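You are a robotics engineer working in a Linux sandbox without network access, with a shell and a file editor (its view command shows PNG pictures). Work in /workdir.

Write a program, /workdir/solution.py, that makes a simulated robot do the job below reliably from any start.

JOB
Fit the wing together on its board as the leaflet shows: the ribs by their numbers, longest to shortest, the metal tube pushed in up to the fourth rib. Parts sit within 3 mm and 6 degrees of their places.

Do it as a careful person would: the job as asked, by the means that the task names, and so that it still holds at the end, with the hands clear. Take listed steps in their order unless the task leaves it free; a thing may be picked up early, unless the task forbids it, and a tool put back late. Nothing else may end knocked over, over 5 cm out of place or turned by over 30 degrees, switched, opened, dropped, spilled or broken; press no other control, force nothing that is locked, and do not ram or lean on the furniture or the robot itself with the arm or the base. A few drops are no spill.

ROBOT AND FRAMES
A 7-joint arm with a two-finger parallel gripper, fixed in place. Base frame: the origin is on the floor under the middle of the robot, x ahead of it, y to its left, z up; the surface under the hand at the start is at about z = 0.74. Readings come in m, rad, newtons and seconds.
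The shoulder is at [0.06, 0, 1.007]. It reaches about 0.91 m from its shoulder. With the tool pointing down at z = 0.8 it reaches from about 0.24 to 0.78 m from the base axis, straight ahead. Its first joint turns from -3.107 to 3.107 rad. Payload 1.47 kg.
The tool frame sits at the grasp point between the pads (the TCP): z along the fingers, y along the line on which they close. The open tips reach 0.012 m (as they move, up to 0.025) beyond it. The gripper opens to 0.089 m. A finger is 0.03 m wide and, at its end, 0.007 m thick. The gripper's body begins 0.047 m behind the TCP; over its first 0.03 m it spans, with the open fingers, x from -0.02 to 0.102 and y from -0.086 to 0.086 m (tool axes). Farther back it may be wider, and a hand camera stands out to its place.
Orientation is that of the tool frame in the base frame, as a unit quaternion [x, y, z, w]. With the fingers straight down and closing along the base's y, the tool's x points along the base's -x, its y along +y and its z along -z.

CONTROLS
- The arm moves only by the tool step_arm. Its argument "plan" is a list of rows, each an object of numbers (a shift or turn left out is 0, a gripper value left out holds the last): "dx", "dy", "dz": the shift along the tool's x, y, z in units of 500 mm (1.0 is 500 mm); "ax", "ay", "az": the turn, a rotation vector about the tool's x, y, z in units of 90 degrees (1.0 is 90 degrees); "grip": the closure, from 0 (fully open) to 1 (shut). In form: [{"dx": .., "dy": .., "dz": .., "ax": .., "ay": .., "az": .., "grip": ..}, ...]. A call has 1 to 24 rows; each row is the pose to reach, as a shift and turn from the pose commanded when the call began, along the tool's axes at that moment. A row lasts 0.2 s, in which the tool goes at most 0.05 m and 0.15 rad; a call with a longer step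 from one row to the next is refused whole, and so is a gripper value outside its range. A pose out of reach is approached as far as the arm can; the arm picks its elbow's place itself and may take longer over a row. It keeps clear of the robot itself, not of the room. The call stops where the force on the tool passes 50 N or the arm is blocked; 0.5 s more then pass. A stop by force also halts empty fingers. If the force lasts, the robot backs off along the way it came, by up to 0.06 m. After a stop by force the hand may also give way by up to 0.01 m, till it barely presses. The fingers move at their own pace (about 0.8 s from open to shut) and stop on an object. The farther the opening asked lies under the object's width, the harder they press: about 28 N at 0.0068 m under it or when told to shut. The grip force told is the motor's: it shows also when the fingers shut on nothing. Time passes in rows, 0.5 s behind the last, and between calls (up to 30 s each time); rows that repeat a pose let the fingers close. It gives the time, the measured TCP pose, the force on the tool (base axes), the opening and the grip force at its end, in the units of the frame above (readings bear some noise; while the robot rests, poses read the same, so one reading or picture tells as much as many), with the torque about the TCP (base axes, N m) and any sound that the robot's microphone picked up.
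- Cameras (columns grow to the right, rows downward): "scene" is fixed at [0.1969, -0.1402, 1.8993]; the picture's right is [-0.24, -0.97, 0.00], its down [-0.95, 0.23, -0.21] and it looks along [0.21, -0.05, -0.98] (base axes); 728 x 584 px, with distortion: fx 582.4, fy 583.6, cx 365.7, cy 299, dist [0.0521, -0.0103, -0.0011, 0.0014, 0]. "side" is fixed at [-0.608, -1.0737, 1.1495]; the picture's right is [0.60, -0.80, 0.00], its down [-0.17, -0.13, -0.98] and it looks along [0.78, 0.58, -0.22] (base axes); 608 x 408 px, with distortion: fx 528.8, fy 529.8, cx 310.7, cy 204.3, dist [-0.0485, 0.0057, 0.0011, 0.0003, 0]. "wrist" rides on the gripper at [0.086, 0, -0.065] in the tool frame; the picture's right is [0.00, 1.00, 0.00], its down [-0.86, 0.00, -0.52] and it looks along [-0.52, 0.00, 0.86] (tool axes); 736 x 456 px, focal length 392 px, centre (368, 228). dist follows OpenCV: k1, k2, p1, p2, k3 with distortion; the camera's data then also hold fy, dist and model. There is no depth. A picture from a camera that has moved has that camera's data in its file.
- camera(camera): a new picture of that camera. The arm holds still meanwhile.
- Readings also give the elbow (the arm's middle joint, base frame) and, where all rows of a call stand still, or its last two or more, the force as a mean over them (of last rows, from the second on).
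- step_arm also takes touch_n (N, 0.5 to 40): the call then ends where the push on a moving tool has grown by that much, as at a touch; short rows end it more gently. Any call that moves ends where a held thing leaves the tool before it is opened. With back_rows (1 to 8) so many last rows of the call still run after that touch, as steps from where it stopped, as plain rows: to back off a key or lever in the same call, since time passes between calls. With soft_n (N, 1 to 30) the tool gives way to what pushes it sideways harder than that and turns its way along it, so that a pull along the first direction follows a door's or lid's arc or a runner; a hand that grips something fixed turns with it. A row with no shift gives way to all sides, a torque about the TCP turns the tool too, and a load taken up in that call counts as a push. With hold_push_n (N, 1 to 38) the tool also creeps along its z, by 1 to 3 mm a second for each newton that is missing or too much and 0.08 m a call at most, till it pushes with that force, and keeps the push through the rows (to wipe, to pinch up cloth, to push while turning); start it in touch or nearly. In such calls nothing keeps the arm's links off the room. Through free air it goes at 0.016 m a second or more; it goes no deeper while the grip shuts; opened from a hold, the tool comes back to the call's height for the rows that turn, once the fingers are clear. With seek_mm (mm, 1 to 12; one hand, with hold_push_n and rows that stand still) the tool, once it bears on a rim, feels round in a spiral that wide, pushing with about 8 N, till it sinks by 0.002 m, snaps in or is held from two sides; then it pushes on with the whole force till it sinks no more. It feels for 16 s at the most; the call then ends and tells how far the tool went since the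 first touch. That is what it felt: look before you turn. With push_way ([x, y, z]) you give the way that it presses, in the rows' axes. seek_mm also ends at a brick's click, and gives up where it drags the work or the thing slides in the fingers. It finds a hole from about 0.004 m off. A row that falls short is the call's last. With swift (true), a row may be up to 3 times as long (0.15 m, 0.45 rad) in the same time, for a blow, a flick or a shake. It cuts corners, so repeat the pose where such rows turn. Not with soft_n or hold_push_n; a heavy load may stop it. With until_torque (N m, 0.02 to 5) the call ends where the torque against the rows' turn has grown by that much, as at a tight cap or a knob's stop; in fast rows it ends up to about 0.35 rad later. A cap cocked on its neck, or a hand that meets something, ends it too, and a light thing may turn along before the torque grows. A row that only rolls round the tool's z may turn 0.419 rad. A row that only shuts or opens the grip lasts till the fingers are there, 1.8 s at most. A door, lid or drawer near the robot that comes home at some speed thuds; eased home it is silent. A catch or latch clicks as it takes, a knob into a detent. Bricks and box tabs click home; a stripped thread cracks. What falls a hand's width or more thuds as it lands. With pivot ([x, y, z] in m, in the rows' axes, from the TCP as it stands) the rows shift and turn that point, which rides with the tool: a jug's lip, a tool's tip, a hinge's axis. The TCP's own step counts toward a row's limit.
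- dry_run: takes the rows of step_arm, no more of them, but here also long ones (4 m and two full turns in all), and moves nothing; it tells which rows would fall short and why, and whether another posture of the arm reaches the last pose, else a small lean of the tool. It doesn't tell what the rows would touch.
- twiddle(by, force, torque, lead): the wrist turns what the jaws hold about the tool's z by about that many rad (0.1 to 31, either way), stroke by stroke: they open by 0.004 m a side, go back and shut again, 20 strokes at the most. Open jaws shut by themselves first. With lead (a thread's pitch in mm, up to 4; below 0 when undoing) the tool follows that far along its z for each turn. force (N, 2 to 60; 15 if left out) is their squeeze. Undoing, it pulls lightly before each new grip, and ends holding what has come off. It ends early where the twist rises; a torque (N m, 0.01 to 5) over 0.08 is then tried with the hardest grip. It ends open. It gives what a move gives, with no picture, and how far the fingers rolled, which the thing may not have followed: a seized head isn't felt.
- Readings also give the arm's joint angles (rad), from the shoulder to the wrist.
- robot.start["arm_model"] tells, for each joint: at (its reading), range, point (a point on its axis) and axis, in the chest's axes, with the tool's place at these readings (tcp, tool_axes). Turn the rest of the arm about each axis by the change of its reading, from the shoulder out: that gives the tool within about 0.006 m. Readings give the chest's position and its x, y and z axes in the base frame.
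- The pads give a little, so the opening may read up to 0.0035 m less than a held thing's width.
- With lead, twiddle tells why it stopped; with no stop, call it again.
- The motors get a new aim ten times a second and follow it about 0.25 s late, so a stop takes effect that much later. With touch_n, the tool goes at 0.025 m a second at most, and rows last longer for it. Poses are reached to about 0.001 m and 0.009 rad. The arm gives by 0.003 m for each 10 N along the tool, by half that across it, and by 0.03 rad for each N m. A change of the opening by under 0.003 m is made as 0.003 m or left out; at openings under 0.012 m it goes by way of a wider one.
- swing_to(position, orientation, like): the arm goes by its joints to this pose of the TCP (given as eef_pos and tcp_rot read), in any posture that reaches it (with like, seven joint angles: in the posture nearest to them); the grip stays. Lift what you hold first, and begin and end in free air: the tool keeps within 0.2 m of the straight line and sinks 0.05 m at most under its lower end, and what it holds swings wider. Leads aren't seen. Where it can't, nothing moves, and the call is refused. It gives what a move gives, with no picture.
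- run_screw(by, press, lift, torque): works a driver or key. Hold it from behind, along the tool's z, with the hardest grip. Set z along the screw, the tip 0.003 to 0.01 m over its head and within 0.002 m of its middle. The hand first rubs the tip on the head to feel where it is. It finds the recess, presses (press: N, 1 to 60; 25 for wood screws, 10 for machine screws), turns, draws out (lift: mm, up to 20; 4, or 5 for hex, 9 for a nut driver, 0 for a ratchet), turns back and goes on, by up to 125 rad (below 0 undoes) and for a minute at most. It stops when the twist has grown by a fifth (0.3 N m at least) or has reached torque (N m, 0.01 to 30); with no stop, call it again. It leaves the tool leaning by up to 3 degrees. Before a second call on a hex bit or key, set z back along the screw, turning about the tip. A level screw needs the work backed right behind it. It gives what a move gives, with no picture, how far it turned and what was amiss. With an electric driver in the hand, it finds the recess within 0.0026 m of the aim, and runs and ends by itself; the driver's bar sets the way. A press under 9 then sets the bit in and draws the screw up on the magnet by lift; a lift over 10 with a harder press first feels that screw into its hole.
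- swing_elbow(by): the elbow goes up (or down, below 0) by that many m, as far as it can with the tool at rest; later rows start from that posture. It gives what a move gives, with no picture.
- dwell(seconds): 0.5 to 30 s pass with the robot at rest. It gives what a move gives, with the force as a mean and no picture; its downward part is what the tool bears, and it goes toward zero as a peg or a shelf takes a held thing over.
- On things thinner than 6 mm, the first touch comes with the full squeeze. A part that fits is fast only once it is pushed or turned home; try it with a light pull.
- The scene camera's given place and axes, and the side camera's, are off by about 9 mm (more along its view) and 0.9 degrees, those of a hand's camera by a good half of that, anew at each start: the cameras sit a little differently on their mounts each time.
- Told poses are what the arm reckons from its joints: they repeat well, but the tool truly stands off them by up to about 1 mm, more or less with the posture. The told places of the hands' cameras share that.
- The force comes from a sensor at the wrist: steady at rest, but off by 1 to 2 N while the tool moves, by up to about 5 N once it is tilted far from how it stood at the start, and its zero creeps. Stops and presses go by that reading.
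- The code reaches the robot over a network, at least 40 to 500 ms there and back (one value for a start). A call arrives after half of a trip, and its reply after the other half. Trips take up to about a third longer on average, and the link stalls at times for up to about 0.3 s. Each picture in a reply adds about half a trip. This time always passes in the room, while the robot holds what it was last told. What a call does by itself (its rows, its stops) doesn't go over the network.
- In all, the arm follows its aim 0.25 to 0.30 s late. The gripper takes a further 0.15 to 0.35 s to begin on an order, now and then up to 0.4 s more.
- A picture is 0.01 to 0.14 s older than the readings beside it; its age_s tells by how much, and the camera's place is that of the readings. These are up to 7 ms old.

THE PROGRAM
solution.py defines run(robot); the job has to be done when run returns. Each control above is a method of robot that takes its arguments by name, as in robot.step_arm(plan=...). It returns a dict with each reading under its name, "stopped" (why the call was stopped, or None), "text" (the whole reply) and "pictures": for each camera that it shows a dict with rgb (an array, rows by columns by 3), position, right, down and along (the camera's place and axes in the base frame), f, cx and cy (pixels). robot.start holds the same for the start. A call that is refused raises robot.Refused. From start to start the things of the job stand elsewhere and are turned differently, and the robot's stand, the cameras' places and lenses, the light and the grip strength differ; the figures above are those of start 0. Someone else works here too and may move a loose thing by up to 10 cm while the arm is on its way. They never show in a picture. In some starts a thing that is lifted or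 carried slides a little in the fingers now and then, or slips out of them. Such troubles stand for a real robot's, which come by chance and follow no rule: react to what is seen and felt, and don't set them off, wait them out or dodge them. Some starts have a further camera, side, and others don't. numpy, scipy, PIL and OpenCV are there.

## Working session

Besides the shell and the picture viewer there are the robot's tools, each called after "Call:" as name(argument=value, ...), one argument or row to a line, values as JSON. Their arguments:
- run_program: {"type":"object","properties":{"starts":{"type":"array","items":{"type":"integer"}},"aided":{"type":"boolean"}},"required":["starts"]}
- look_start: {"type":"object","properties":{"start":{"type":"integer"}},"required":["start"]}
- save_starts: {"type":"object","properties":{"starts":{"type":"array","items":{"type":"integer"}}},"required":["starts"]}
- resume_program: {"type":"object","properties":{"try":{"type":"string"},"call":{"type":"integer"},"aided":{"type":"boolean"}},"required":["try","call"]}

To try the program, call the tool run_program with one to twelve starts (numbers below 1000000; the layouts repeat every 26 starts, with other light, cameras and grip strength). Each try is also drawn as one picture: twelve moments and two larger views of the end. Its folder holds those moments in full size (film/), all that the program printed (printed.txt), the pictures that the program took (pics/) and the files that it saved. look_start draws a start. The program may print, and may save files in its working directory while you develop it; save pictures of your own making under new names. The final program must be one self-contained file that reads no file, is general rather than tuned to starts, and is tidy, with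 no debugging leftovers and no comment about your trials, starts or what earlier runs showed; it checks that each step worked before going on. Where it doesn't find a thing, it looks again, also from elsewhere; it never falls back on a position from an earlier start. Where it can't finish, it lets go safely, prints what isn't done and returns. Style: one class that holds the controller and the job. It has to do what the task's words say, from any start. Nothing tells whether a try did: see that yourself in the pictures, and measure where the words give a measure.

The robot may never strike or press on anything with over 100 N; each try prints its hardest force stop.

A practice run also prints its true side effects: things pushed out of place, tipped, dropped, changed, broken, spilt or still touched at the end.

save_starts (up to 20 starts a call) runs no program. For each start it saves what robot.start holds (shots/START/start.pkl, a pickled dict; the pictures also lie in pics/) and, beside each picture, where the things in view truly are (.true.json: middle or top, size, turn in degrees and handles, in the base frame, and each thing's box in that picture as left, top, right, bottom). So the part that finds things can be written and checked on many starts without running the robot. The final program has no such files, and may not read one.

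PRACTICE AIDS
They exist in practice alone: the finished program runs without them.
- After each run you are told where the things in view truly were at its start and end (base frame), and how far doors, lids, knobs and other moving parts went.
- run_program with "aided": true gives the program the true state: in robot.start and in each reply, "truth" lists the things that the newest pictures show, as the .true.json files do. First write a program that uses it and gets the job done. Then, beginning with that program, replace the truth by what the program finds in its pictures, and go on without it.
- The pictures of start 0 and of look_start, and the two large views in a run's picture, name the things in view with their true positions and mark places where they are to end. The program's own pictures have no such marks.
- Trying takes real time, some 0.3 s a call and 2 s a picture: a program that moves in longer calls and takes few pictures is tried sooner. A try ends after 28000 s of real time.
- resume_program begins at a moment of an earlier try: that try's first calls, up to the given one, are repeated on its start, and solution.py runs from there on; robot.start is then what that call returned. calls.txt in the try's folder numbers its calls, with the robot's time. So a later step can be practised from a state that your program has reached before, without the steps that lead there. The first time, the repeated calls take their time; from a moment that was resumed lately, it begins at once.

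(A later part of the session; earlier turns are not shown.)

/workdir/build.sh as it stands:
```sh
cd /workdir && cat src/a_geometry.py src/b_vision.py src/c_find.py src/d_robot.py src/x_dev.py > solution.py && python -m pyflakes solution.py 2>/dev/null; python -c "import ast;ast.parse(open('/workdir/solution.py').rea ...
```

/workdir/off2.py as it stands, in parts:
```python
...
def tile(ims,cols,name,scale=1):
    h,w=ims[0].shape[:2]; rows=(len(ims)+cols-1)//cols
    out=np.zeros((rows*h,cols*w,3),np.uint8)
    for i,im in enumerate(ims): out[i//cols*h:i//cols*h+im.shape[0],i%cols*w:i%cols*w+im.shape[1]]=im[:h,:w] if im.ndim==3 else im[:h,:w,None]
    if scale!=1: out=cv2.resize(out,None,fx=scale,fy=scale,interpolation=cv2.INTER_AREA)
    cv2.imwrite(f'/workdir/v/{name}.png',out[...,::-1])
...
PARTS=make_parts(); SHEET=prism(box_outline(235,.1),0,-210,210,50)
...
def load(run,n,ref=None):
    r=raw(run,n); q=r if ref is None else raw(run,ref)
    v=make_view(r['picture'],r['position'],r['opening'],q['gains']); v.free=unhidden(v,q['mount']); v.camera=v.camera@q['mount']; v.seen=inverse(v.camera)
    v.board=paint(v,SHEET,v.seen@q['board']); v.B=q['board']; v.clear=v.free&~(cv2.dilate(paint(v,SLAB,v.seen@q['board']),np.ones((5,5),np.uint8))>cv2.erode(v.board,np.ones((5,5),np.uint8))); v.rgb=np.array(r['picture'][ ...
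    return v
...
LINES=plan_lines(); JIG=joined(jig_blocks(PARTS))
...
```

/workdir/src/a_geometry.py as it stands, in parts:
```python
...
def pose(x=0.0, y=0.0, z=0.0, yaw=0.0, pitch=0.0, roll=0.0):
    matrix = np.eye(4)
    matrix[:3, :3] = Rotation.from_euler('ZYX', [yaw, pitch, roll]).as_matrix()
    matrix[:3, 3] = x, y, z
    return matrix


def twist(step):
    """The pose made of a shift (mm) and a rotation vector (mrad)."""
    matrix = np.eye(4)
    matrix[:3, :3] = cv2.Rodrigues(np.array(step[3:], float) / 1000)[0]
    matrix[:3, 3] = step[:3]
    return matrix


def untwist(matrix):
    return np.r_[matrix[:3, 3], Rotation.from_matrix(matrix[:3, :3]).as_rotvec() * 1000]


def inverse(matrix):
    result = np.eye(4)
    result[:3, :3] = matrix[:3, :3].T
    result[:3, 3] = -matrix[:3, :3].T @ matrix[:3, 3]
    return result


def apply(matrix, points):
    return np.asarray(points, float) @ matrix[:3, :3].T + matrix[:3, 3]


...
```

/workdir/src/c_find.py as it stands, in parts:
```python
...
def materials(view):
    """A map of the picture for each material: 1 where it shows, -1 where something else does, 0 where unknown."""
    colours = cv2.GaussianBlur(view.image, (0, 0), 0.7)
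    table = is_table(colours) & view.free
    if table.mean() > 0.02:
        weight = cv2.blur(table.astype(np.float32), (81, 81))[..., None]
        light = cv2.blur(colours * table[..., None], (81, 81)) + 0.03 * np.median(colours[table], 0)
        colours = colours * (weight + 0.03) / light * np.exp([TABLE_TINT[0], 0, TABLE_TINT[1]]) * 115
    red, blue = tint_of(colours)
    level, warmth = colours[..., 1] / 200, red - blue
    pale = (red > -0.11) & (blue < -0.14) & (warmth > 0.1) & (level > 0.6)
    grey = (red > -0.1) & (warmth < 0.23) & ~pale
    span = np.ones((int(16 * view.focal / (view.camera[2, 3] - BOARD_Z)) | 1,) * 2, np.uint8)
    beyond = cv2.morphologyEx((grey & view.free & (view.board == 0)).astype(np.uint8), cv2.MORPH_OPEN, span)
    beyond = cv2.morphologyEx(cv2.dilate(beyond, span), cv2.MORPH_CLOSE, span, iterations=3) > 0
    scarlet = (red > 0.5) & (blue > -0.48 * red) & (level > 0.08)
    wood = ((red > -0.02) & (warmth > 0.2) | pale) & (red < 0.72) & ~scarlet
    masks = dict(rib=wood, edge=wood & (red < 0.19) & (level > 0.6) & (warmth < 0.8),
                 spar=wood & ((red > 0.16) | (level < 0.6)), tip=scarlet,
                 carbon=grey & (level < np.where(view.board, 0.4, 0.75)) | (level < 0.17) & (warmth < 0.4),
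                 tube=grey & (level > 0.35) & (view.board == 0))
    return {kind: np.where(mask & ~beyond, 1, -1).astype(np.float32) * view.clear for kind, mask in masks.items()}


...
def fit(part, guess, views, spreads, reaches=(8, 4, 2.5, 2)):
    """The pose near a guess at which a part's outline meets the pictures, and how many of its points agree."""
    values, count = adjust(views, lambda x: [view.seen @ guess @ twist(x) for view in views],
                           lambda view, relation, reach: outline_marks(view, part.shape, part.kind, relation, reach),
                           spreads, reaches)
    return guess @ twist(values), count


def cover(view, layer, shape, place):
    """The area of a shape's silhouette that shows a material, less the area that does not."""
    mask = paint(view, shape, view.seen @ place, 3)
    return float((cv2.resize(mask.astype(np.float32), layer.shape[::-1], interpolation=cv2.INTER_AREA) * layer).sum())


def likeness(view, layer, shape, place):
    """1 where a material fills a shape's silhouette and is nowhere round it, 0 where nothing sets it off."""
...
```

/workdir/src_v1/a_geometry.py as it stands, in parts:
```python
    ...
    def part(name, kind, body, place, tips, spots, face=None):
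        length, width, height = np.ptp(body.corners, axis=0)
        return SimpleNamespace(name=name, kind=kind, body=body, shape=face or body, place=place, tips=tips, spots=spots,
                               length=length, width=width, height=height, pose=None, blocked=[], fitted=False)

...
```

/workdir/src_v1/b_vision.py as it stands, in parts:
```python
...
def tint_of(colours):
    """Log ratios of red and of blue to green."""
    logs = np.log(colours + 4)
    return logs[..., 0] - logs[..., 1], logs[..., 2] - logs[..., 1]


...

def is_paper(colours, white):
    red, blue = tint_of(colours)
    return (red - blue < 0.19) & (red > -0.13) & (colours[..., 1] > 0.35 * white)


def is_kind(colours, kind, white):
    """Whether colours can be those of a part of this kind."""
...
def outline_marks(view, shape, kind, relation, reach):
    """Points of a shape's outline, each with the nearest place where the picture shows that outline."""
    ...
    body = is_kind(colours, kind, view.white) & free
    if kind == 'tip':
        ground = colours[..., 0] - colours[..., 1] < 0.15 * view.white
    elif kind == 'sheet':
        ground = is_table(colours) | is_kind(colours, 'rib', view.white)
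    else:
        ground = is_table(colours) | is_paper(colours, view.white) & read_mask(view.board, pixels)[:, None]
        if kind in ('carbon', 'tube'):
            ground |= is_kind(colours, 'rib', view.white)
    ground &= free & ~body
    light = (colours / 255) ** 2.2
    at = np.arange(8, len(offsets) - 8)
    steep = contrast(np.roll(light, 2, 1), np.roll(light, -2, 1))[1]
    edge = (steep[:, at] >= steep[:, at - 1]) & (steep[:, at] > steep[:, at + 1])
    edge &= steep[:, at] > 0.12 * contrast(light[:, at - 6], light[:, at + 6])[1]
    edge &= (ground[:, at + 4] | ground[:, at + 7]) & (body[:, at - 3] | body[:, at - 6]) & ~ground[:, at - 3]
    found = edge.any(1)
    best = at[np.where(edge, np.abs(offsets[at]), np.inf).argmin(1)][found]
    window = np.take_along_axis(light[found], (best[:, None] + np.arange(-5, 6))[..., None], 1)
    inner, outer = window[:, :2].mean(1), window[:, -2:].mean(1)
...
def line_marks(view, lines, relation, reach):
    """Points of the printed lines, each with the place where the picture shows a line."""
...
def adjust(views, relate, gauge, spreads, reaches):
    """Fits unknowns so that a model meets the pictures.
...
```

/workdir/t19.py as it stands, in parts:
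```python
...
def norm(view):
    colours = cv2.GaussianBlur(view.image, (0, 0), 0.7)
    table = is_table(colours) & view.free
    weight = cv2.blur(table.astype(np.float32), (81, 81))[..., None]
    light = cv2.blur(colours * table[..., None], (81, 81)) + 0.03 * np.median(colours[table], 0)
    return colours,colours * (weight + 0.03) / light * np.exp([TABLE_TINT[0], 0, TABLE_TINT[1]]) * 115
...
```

View /workdir/v/a.png

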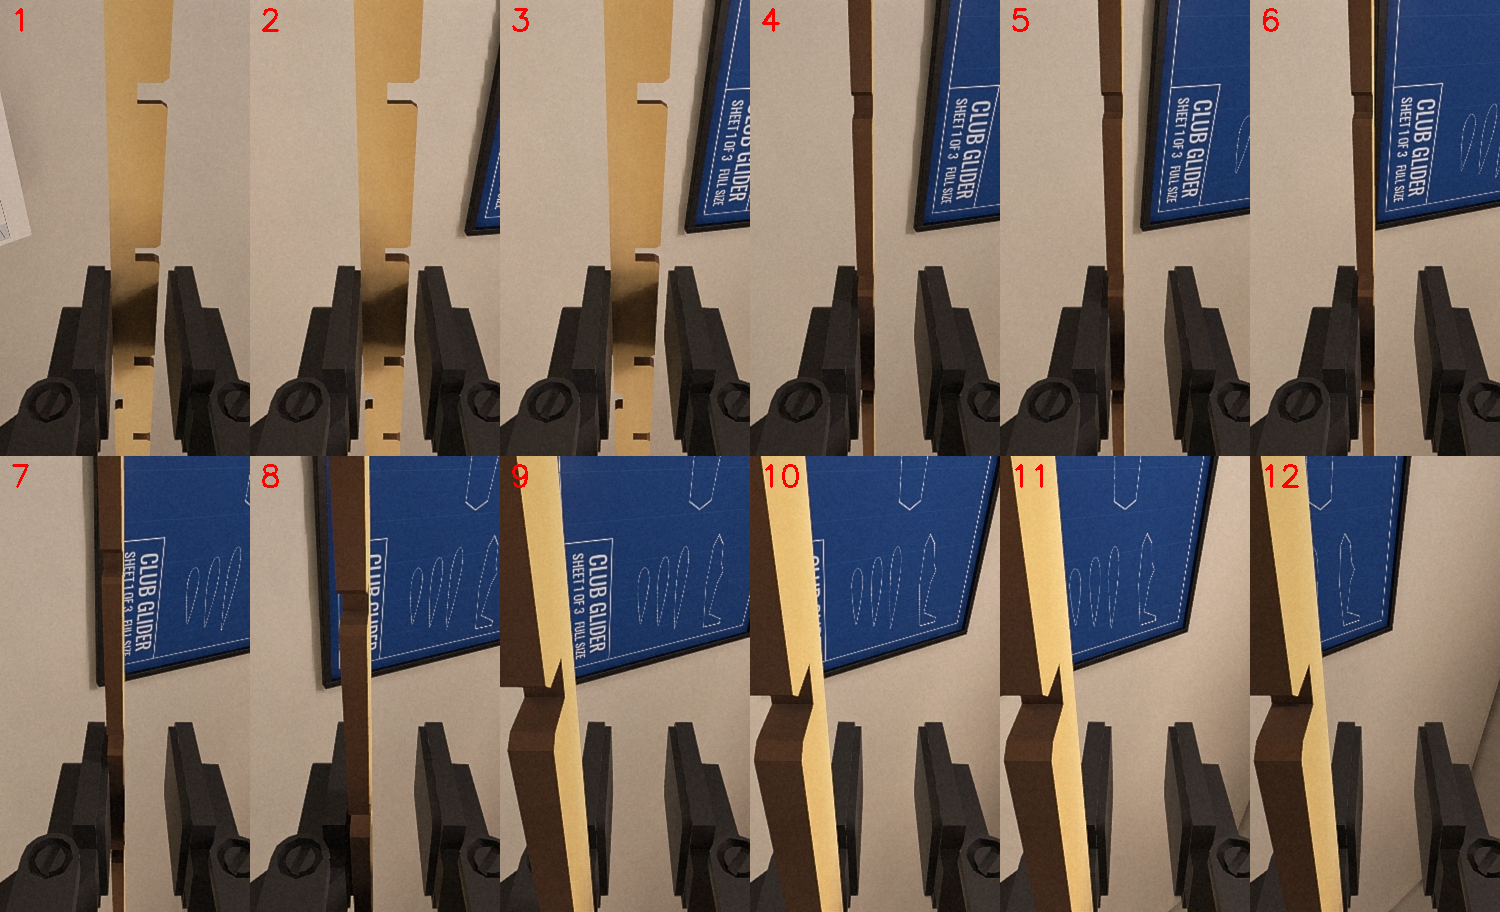

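```bash
cd /workdir && cat > t23.py <<'E'
from off2 import *
ims=[]
for run,n in (('015_start5',7),('015_start5',8),('012_start1',46),('012_start6',50)):
    v=load(run,n); m=materials(v)['rib']
    c=cv2.GaussianBlur(v.image,(0,0),0.7); red,blue=tint_of(c)
    w=np.clip((red-blue)*255/0.8,0,255).astype(np.uint8)
    ims+=[v.rgb,np.dstack([(m*127+127).astype(np.uint8)]*3),cv2.applyColorMap(w,cv2.COLORMAP_TURBO)[...,::-1]]
tile(ims,3,'a',0.7)
v=load('015_start5',8)
for y in range(196,240,2): print(y,v.rgb[y,430],np.round(tint_of(v.image[y,430]),2),end=' | ')
E
python t23.py
```

```text
196 [173 154 137] [ 0.04 -0.06] | 198 [160 140 121] [ 0.06 -0.09] | 200 [106  91  74] [ 0.07 -0.14] | 202 [86 74 59] [ 0.07 -0.16] | 204 [71 59 45] [ 0.1 -0.2] | 206 [90 64 36] [ 0.25 -0.48] | 208 [208 170 114] [ 0.12 -0.33] | 210 [204 163 106] [ 0.14 -0.36] | 212 [199 161 100] [ 0.13 -0.41] | 214 [201 161 103] [ 0.14 -0.38] | 216 [203 161 103] [ 0.15 -0.38] | 218 [201 160  98] [ 0.15 -0.42] | 220 [199 155  97] [ 0.17 -0.4 ] | 222 [199 157  96] [ 0.16 -0.42] | 224 [198 153  93] [ 0.18 -0.43] | 226 [198 154  92] [ 0.17 -0.44] | 228 [193 147  88] [ 0.19 -0.44] | 230 [177 146 109] [ 0.11 -0.23] | 232 [176 158 140] [ 0.03 -0.06] | 234 [178 157 143] [ 0.05 -0.04] | 236 [183 165 149] [ 0.03 -0.04] | 238 [194 177 159] [ 0.02 -0.05] | 
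```

View /workdir/v/a.png

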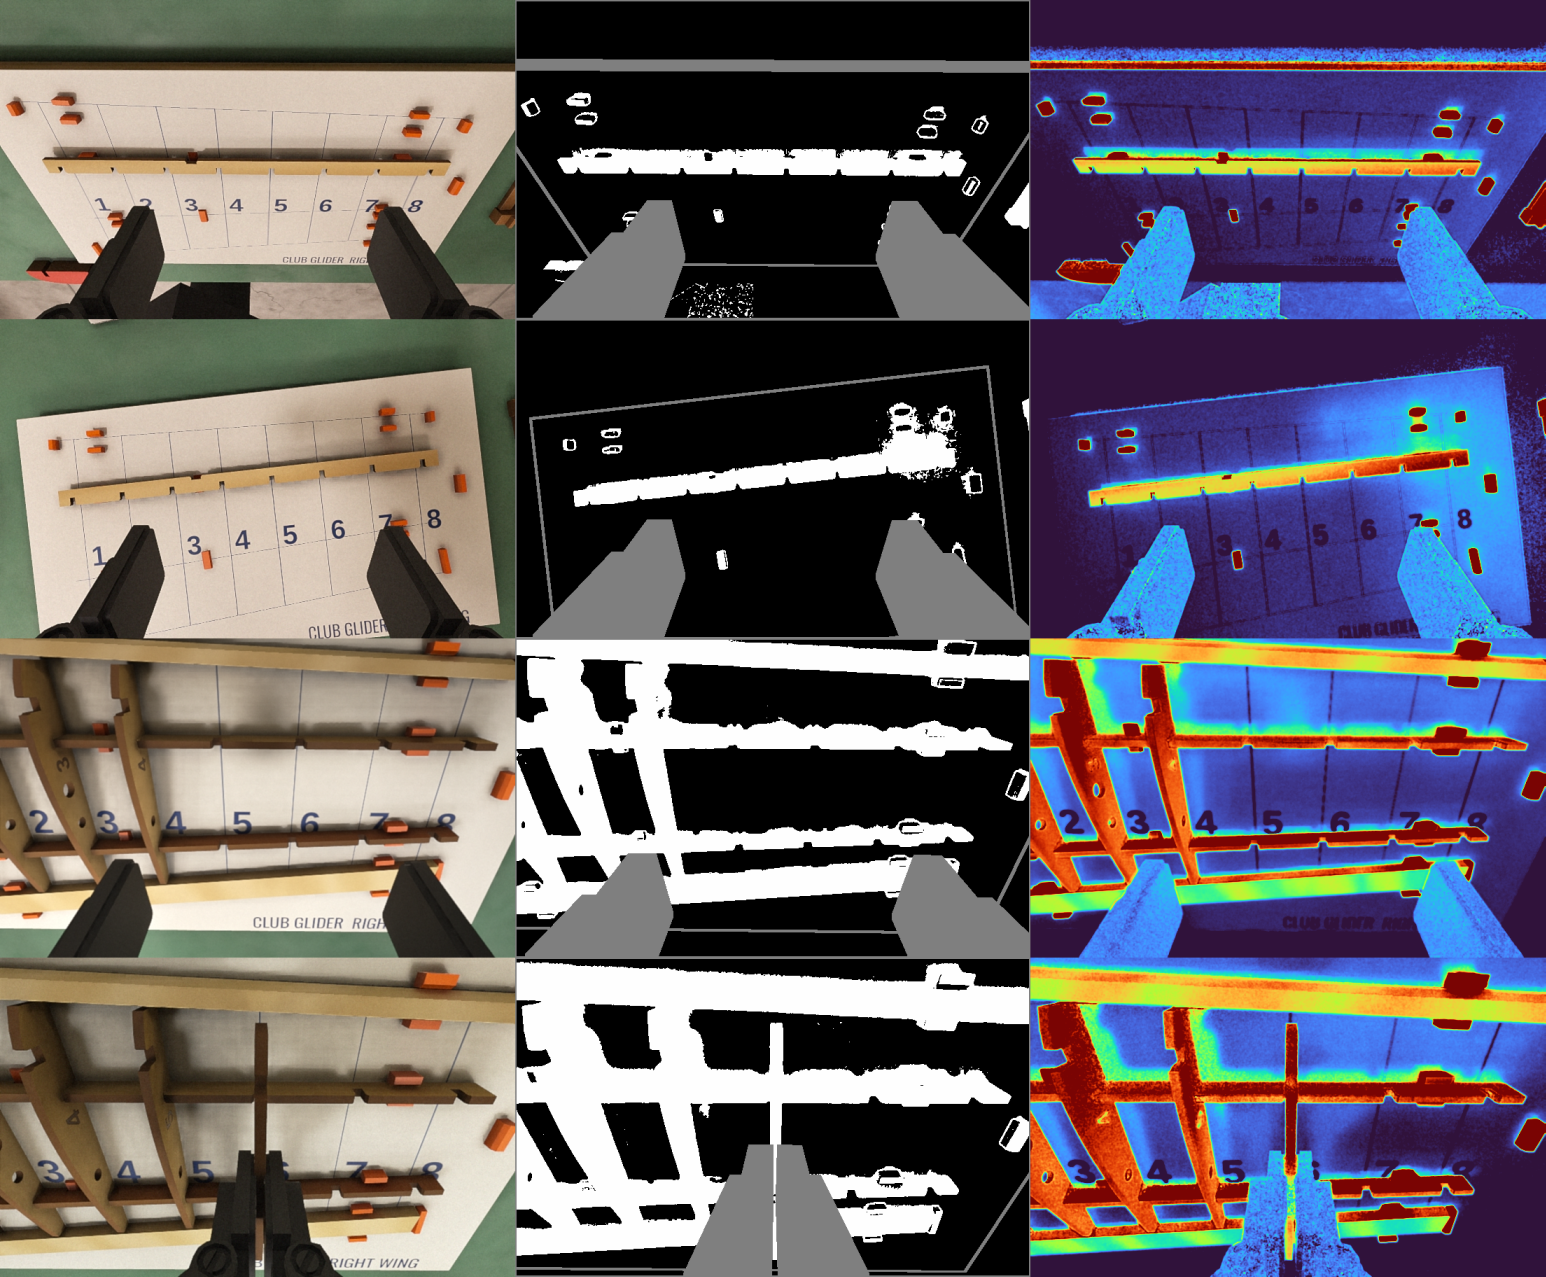

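```bash
cd /workdir && cat > t24.py <<'E'
from off2 import *
import re,sys
def board_in(view):
    def marks(view, relation, reach):
        m = line_marks(view, LINES, relation, reach), outline_marks(view, JIG, 'block', relation, reach)
        return [np.vstack(pair) for pair in zip(*m)]
    values, count = adjust([view], lambda x: [view.seen @ view.B @ twist(x)], marks, [1, 1, 0.2, 0.5, 0.5, 2], (6, 3, 2))
    return view.B @ twist(values),count
def insp(view,part):
    home = board_in(view)[0] @ part.place
    layer = materials(view)['rib' if part.kind == 'edge' else part.kind]
    if part.kind == 'tip':
        guesses, spreads = [home], [3, 3, 1, 0.01, 0.01, 20]
    elif part.kind == 'carbon':
        slides = [home @ pose(x) for x in range(-96, 97, 4)]
        guesses, spreads = [max(slides, key=lambda at: cover(view, layer, part.shape, at))], [3, 0.3, 3, 0.01, 20, 3]
    else:
        guesses, spreads = [home, home @ pose(yaw=np.pi)][:1 + (part.kind == 'spar')], [0.05, 0.3, 3, 0.01, 20, 3]
    place, count = max((fit(part, guess, [view], spreads) for guess in guesses), key=lambda option: option[1])
    error = np.linalg.norm(apply(place, part.body.corners) - apply(home, part.body.corners), axis=1).max()
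    return count,error,likeness(view, materials(view)['rib' if part.kind in('edge','spar') else part.kind], part.shape, place),untwist(inverse(home)@place)
if __name__=='__main__':
  res={}
  for run in sys.argv[1:]:
    n=0
    for l in open(f'runs/{run}/log.txt'):
        if '#pic' in l: n=int(l.split()[1])
        m=re.match(r'\[\d+\] inspected (.*?) \[',l)
        if m:
            p=[q for q in PARTS if q.name==m.group(1)][0]
            c,e,lk,d=insp(load(run,n),p)
            res.setdefault(p.name,[]).append((c,e,lk))
            if e>1.6 or c<50: print(run,n,p.name,c,round(e,1),round(lk,2),d.round(1))
  for k,v in res.items():
    v=np.array(v); print(k,len(v),'count',np.percentile(v[:,0],[0,50]),'err',np.percentile(v[:,1],[50,100]).round(1),'like',np.percentile(v[:,2],[0,50]).round(2))
E
R=$(cd runs; ls -d 012_start*); python t24.py $R; python - <<'E'
def sub(f,a,b):
    s=open(f).read(); assert s.count(a)==1,(f,a,s.count(a)); open(f,'w').write(s.replace(a,b))
B,C='src/b_vision.py','src/c_find.py'
sub(B,'''def is_paper(colours, white):
    red, blue = tint_of(colours)
    return (red - blue < 0.19) & (red > -0.13) & (colours[..., 1] > 0.35 * white)
''','''def is_paper(colours, white):
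    """Whether colours can be those of the board's paper, which looks warmer in the shade of wood."""
    red, blue = tint_of(colours)
    level = colours[..., 1] / white
    return (red - blue < np.interp(level, (0.3, 0.75), (0.42, 0.19))) & (red > -0.13) & (level > 0.2)
''')
sub(B,'''            ground |= is_kind(colours, 'rib', view.white)
    ground &=''','''            ground |= is_kind(colours, 'rib', view.white)
        else:
            body &= ~ground
    ground &=''')
sub(C,"""& (red < 0.72) & ~scarlet
""","""& (red < 0.72) & ~scarlet
    wood &= ~(is_paper(colours, 200) & (view.board > 0))
""")
E
echo; python t24.py $R
```

```text
012_start1 46 rib 4 124 1.6 0.6 [-0.  -0.2  1.1  0.  -7.  -2.4]
012_start1 63 carbon spar 63 92.8 0.45 [-92.8   0.    0.1  -0.   -2.1   0.1]
012_start10 22 leading edge 113 8.0 0.46 [ -0.   -0.    2.9   0.  -30.3  -1.1]
012_start10 25 leading edge 113 6.4 0.5 [ -0.   -0.    2.7   0.  -22.1  -0.7]
012_start10 28 leading edge 114 6.9 0.5 [ -0.   -0.    2.7   0.  -25.3  -0.8]
012_start12 30 trailing edge 135 7.7 0.52 [-0.   0.6  2.6  0.  28.6 -9.5]
012_start13 59 carbon spar 73 4.5 0.49 [ 4.4 -0.  -0.6 -0.  -2.6 -0.1]
012_start4 33 rib 1 145 1.9 0.69 [-0.  -0.2  1.2  0.  -7.7 -2.9]
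012_start4 64 tip block 169 1.9 0.98 [ 0.4 -0.6  0.2  0.  -0.  23.3]
012_start6 39 rib 2 122 1.9 0.6 [-0.  -0.2  1.3  0.  -7.5 -2.2]
012_start6 62 carbon spar 89 92.4 0.48 [-92.4   0.   -0.4  -0.   -4.1   0.1]
012_start9 30 trailing edge 137 8.2 0.47 [ -0.    0.7   2.8   0.   30.  -10.7]
012_start9 65 carbon spar 60 90.7 0.43 [-90.7   0.    0.9  -0.    1.4   0.4]
main spar 11 count [194. 204.] err [0.4 0.8] like [0.53 0.57]
rear spar 11 count [185. 205.] err [0.7 1. ] like [0.61 0.78]
leading edge 13 count [113. 138.] err [0.6 8. ] like [0.46 0.68]
trailing edge 15 count [121. 122.] err [0.7 8.2] like [0.47 0.73]
rib 1 7 count [103. 132.] err [0.7 1.9] like [0.44 0.66]
rib 2 7 count [ 80. 112.] err [1.2 1.9] like [0.36 0.6 ]
rib 3 7 count [ 83. 110.] err [0.9 1. ] like [0.38 0.6 ]
rib 4 6 count [ 71.  116.5] err [1.  1.6] like [0.38 0.59]
rib 5 6 count [ 71. 107.] err [0.7 1.2] like [0.39 0.58]
rib 6 6 count [65.  95.5] err [0.5 0.8] like [0.37 0.59]
rib 7 6 count [63.  85.5] err [0.5 1.6] like [0.36 0.57]
rib 8 6 count [61. 84.] err [0.7 1.4] like [0.33 0.57]
carbon spar 5 count [60. 73.] err [90.7 92.8] like [0.43 0.48]
tip block 4 count [121. 151.] err [0.9 1.9] like [0.96 0.97]

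012_start1 63 carbon spar 64 92.9 0.45 [-92.9   0.    0.1  -0.   -2.    0.1]
012_start10 22 leading edge 206 7.8 0.71 [ -0.   -0.2   2.8  -0.  -30.1  -1.9]
012_start10 25 leading edge 212 6.2 0.74 [ -0.   -0.2   2.6  -0.  -21.6  -1. ]
012_start10 28 leading edge 201 6.8 0.72 [ -0.   -0.2   2.6  -0.  -25.   -1.1]
012_start12 30 trailing edge 233 7.7 0.77 [-0.   0.3  2.4  0.  29.9 -9.6]
012_start4 33 rib 1 160 1.8 0.73 [-0.  -0.2  1.2  0.  -7.8 -2.8]
012_start4 64 tip block 169 1.9 0.98 [ 0.4 -0.6  0.2  0.  -0.  23.2]
012_start6 39 rib 2 138 1.8 0.65 [-0.  -0.2  1.2  0.  -7.5 -2.3]
012_start6 62 carbon spar 91 92.0 0.48 [-92.    0.   -0.4  -0.   -4.2   0.1]
012_start9 30 trailing edge 198 8.1 0.71 [ -0.    0.5   2.6   0.   31.  -10.7]
012_start9 65 carbon spar 58 96.0 0.45 [-96.   -0.    0.8  -0.    2.2   0. ]
main spar 11 count [275. 303.] err [0.4 0.8] like [0.87 0.89]
rear spar 11 count [270. 281.] err [0.7 1. ] like [0.82 0.85]
leading edge 13 count [201. 257.] err [0.9 7.8] like [0.71 0.91]
trailing edge 15 count [198. 229.] err [0.7 8.1] like [0.71 0.8 ]
rib 1 7 count [106. 147.] err [0.7 1.8] like [0.43 0.69]
rib 2 7 count [ 90. 126.] err [1.1 1.8] like [0.36 0.61]
rib 3 7 count [ 89. 124.] err [0.8 1. ] like [0.39 0.64]
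rib 4 6 count [ 78.  129.5] err [1.  1.5] like [0.4  0.65]
rib 5 6 count [ 77. 121.] err [0.7 1.2] like [0.46 0.63]
rib 6 6 count [ 93. 112.] err [0.5 0.7] like [0.54 0.63]
rib 7 6 count [ 79.  103.5] err [0.5 1.6] like [0.49 0.61]
rib 8 6 count [ 77.  107.5] err [0.8 1.3] like [0.45 0.6 ]
carbon spar 5 count [58. 77.] err [92. 96.] like [0.45 0.48]
tip block 4 count [121. 151.] err [0.9 1.9] like [0.96 0.97]
```

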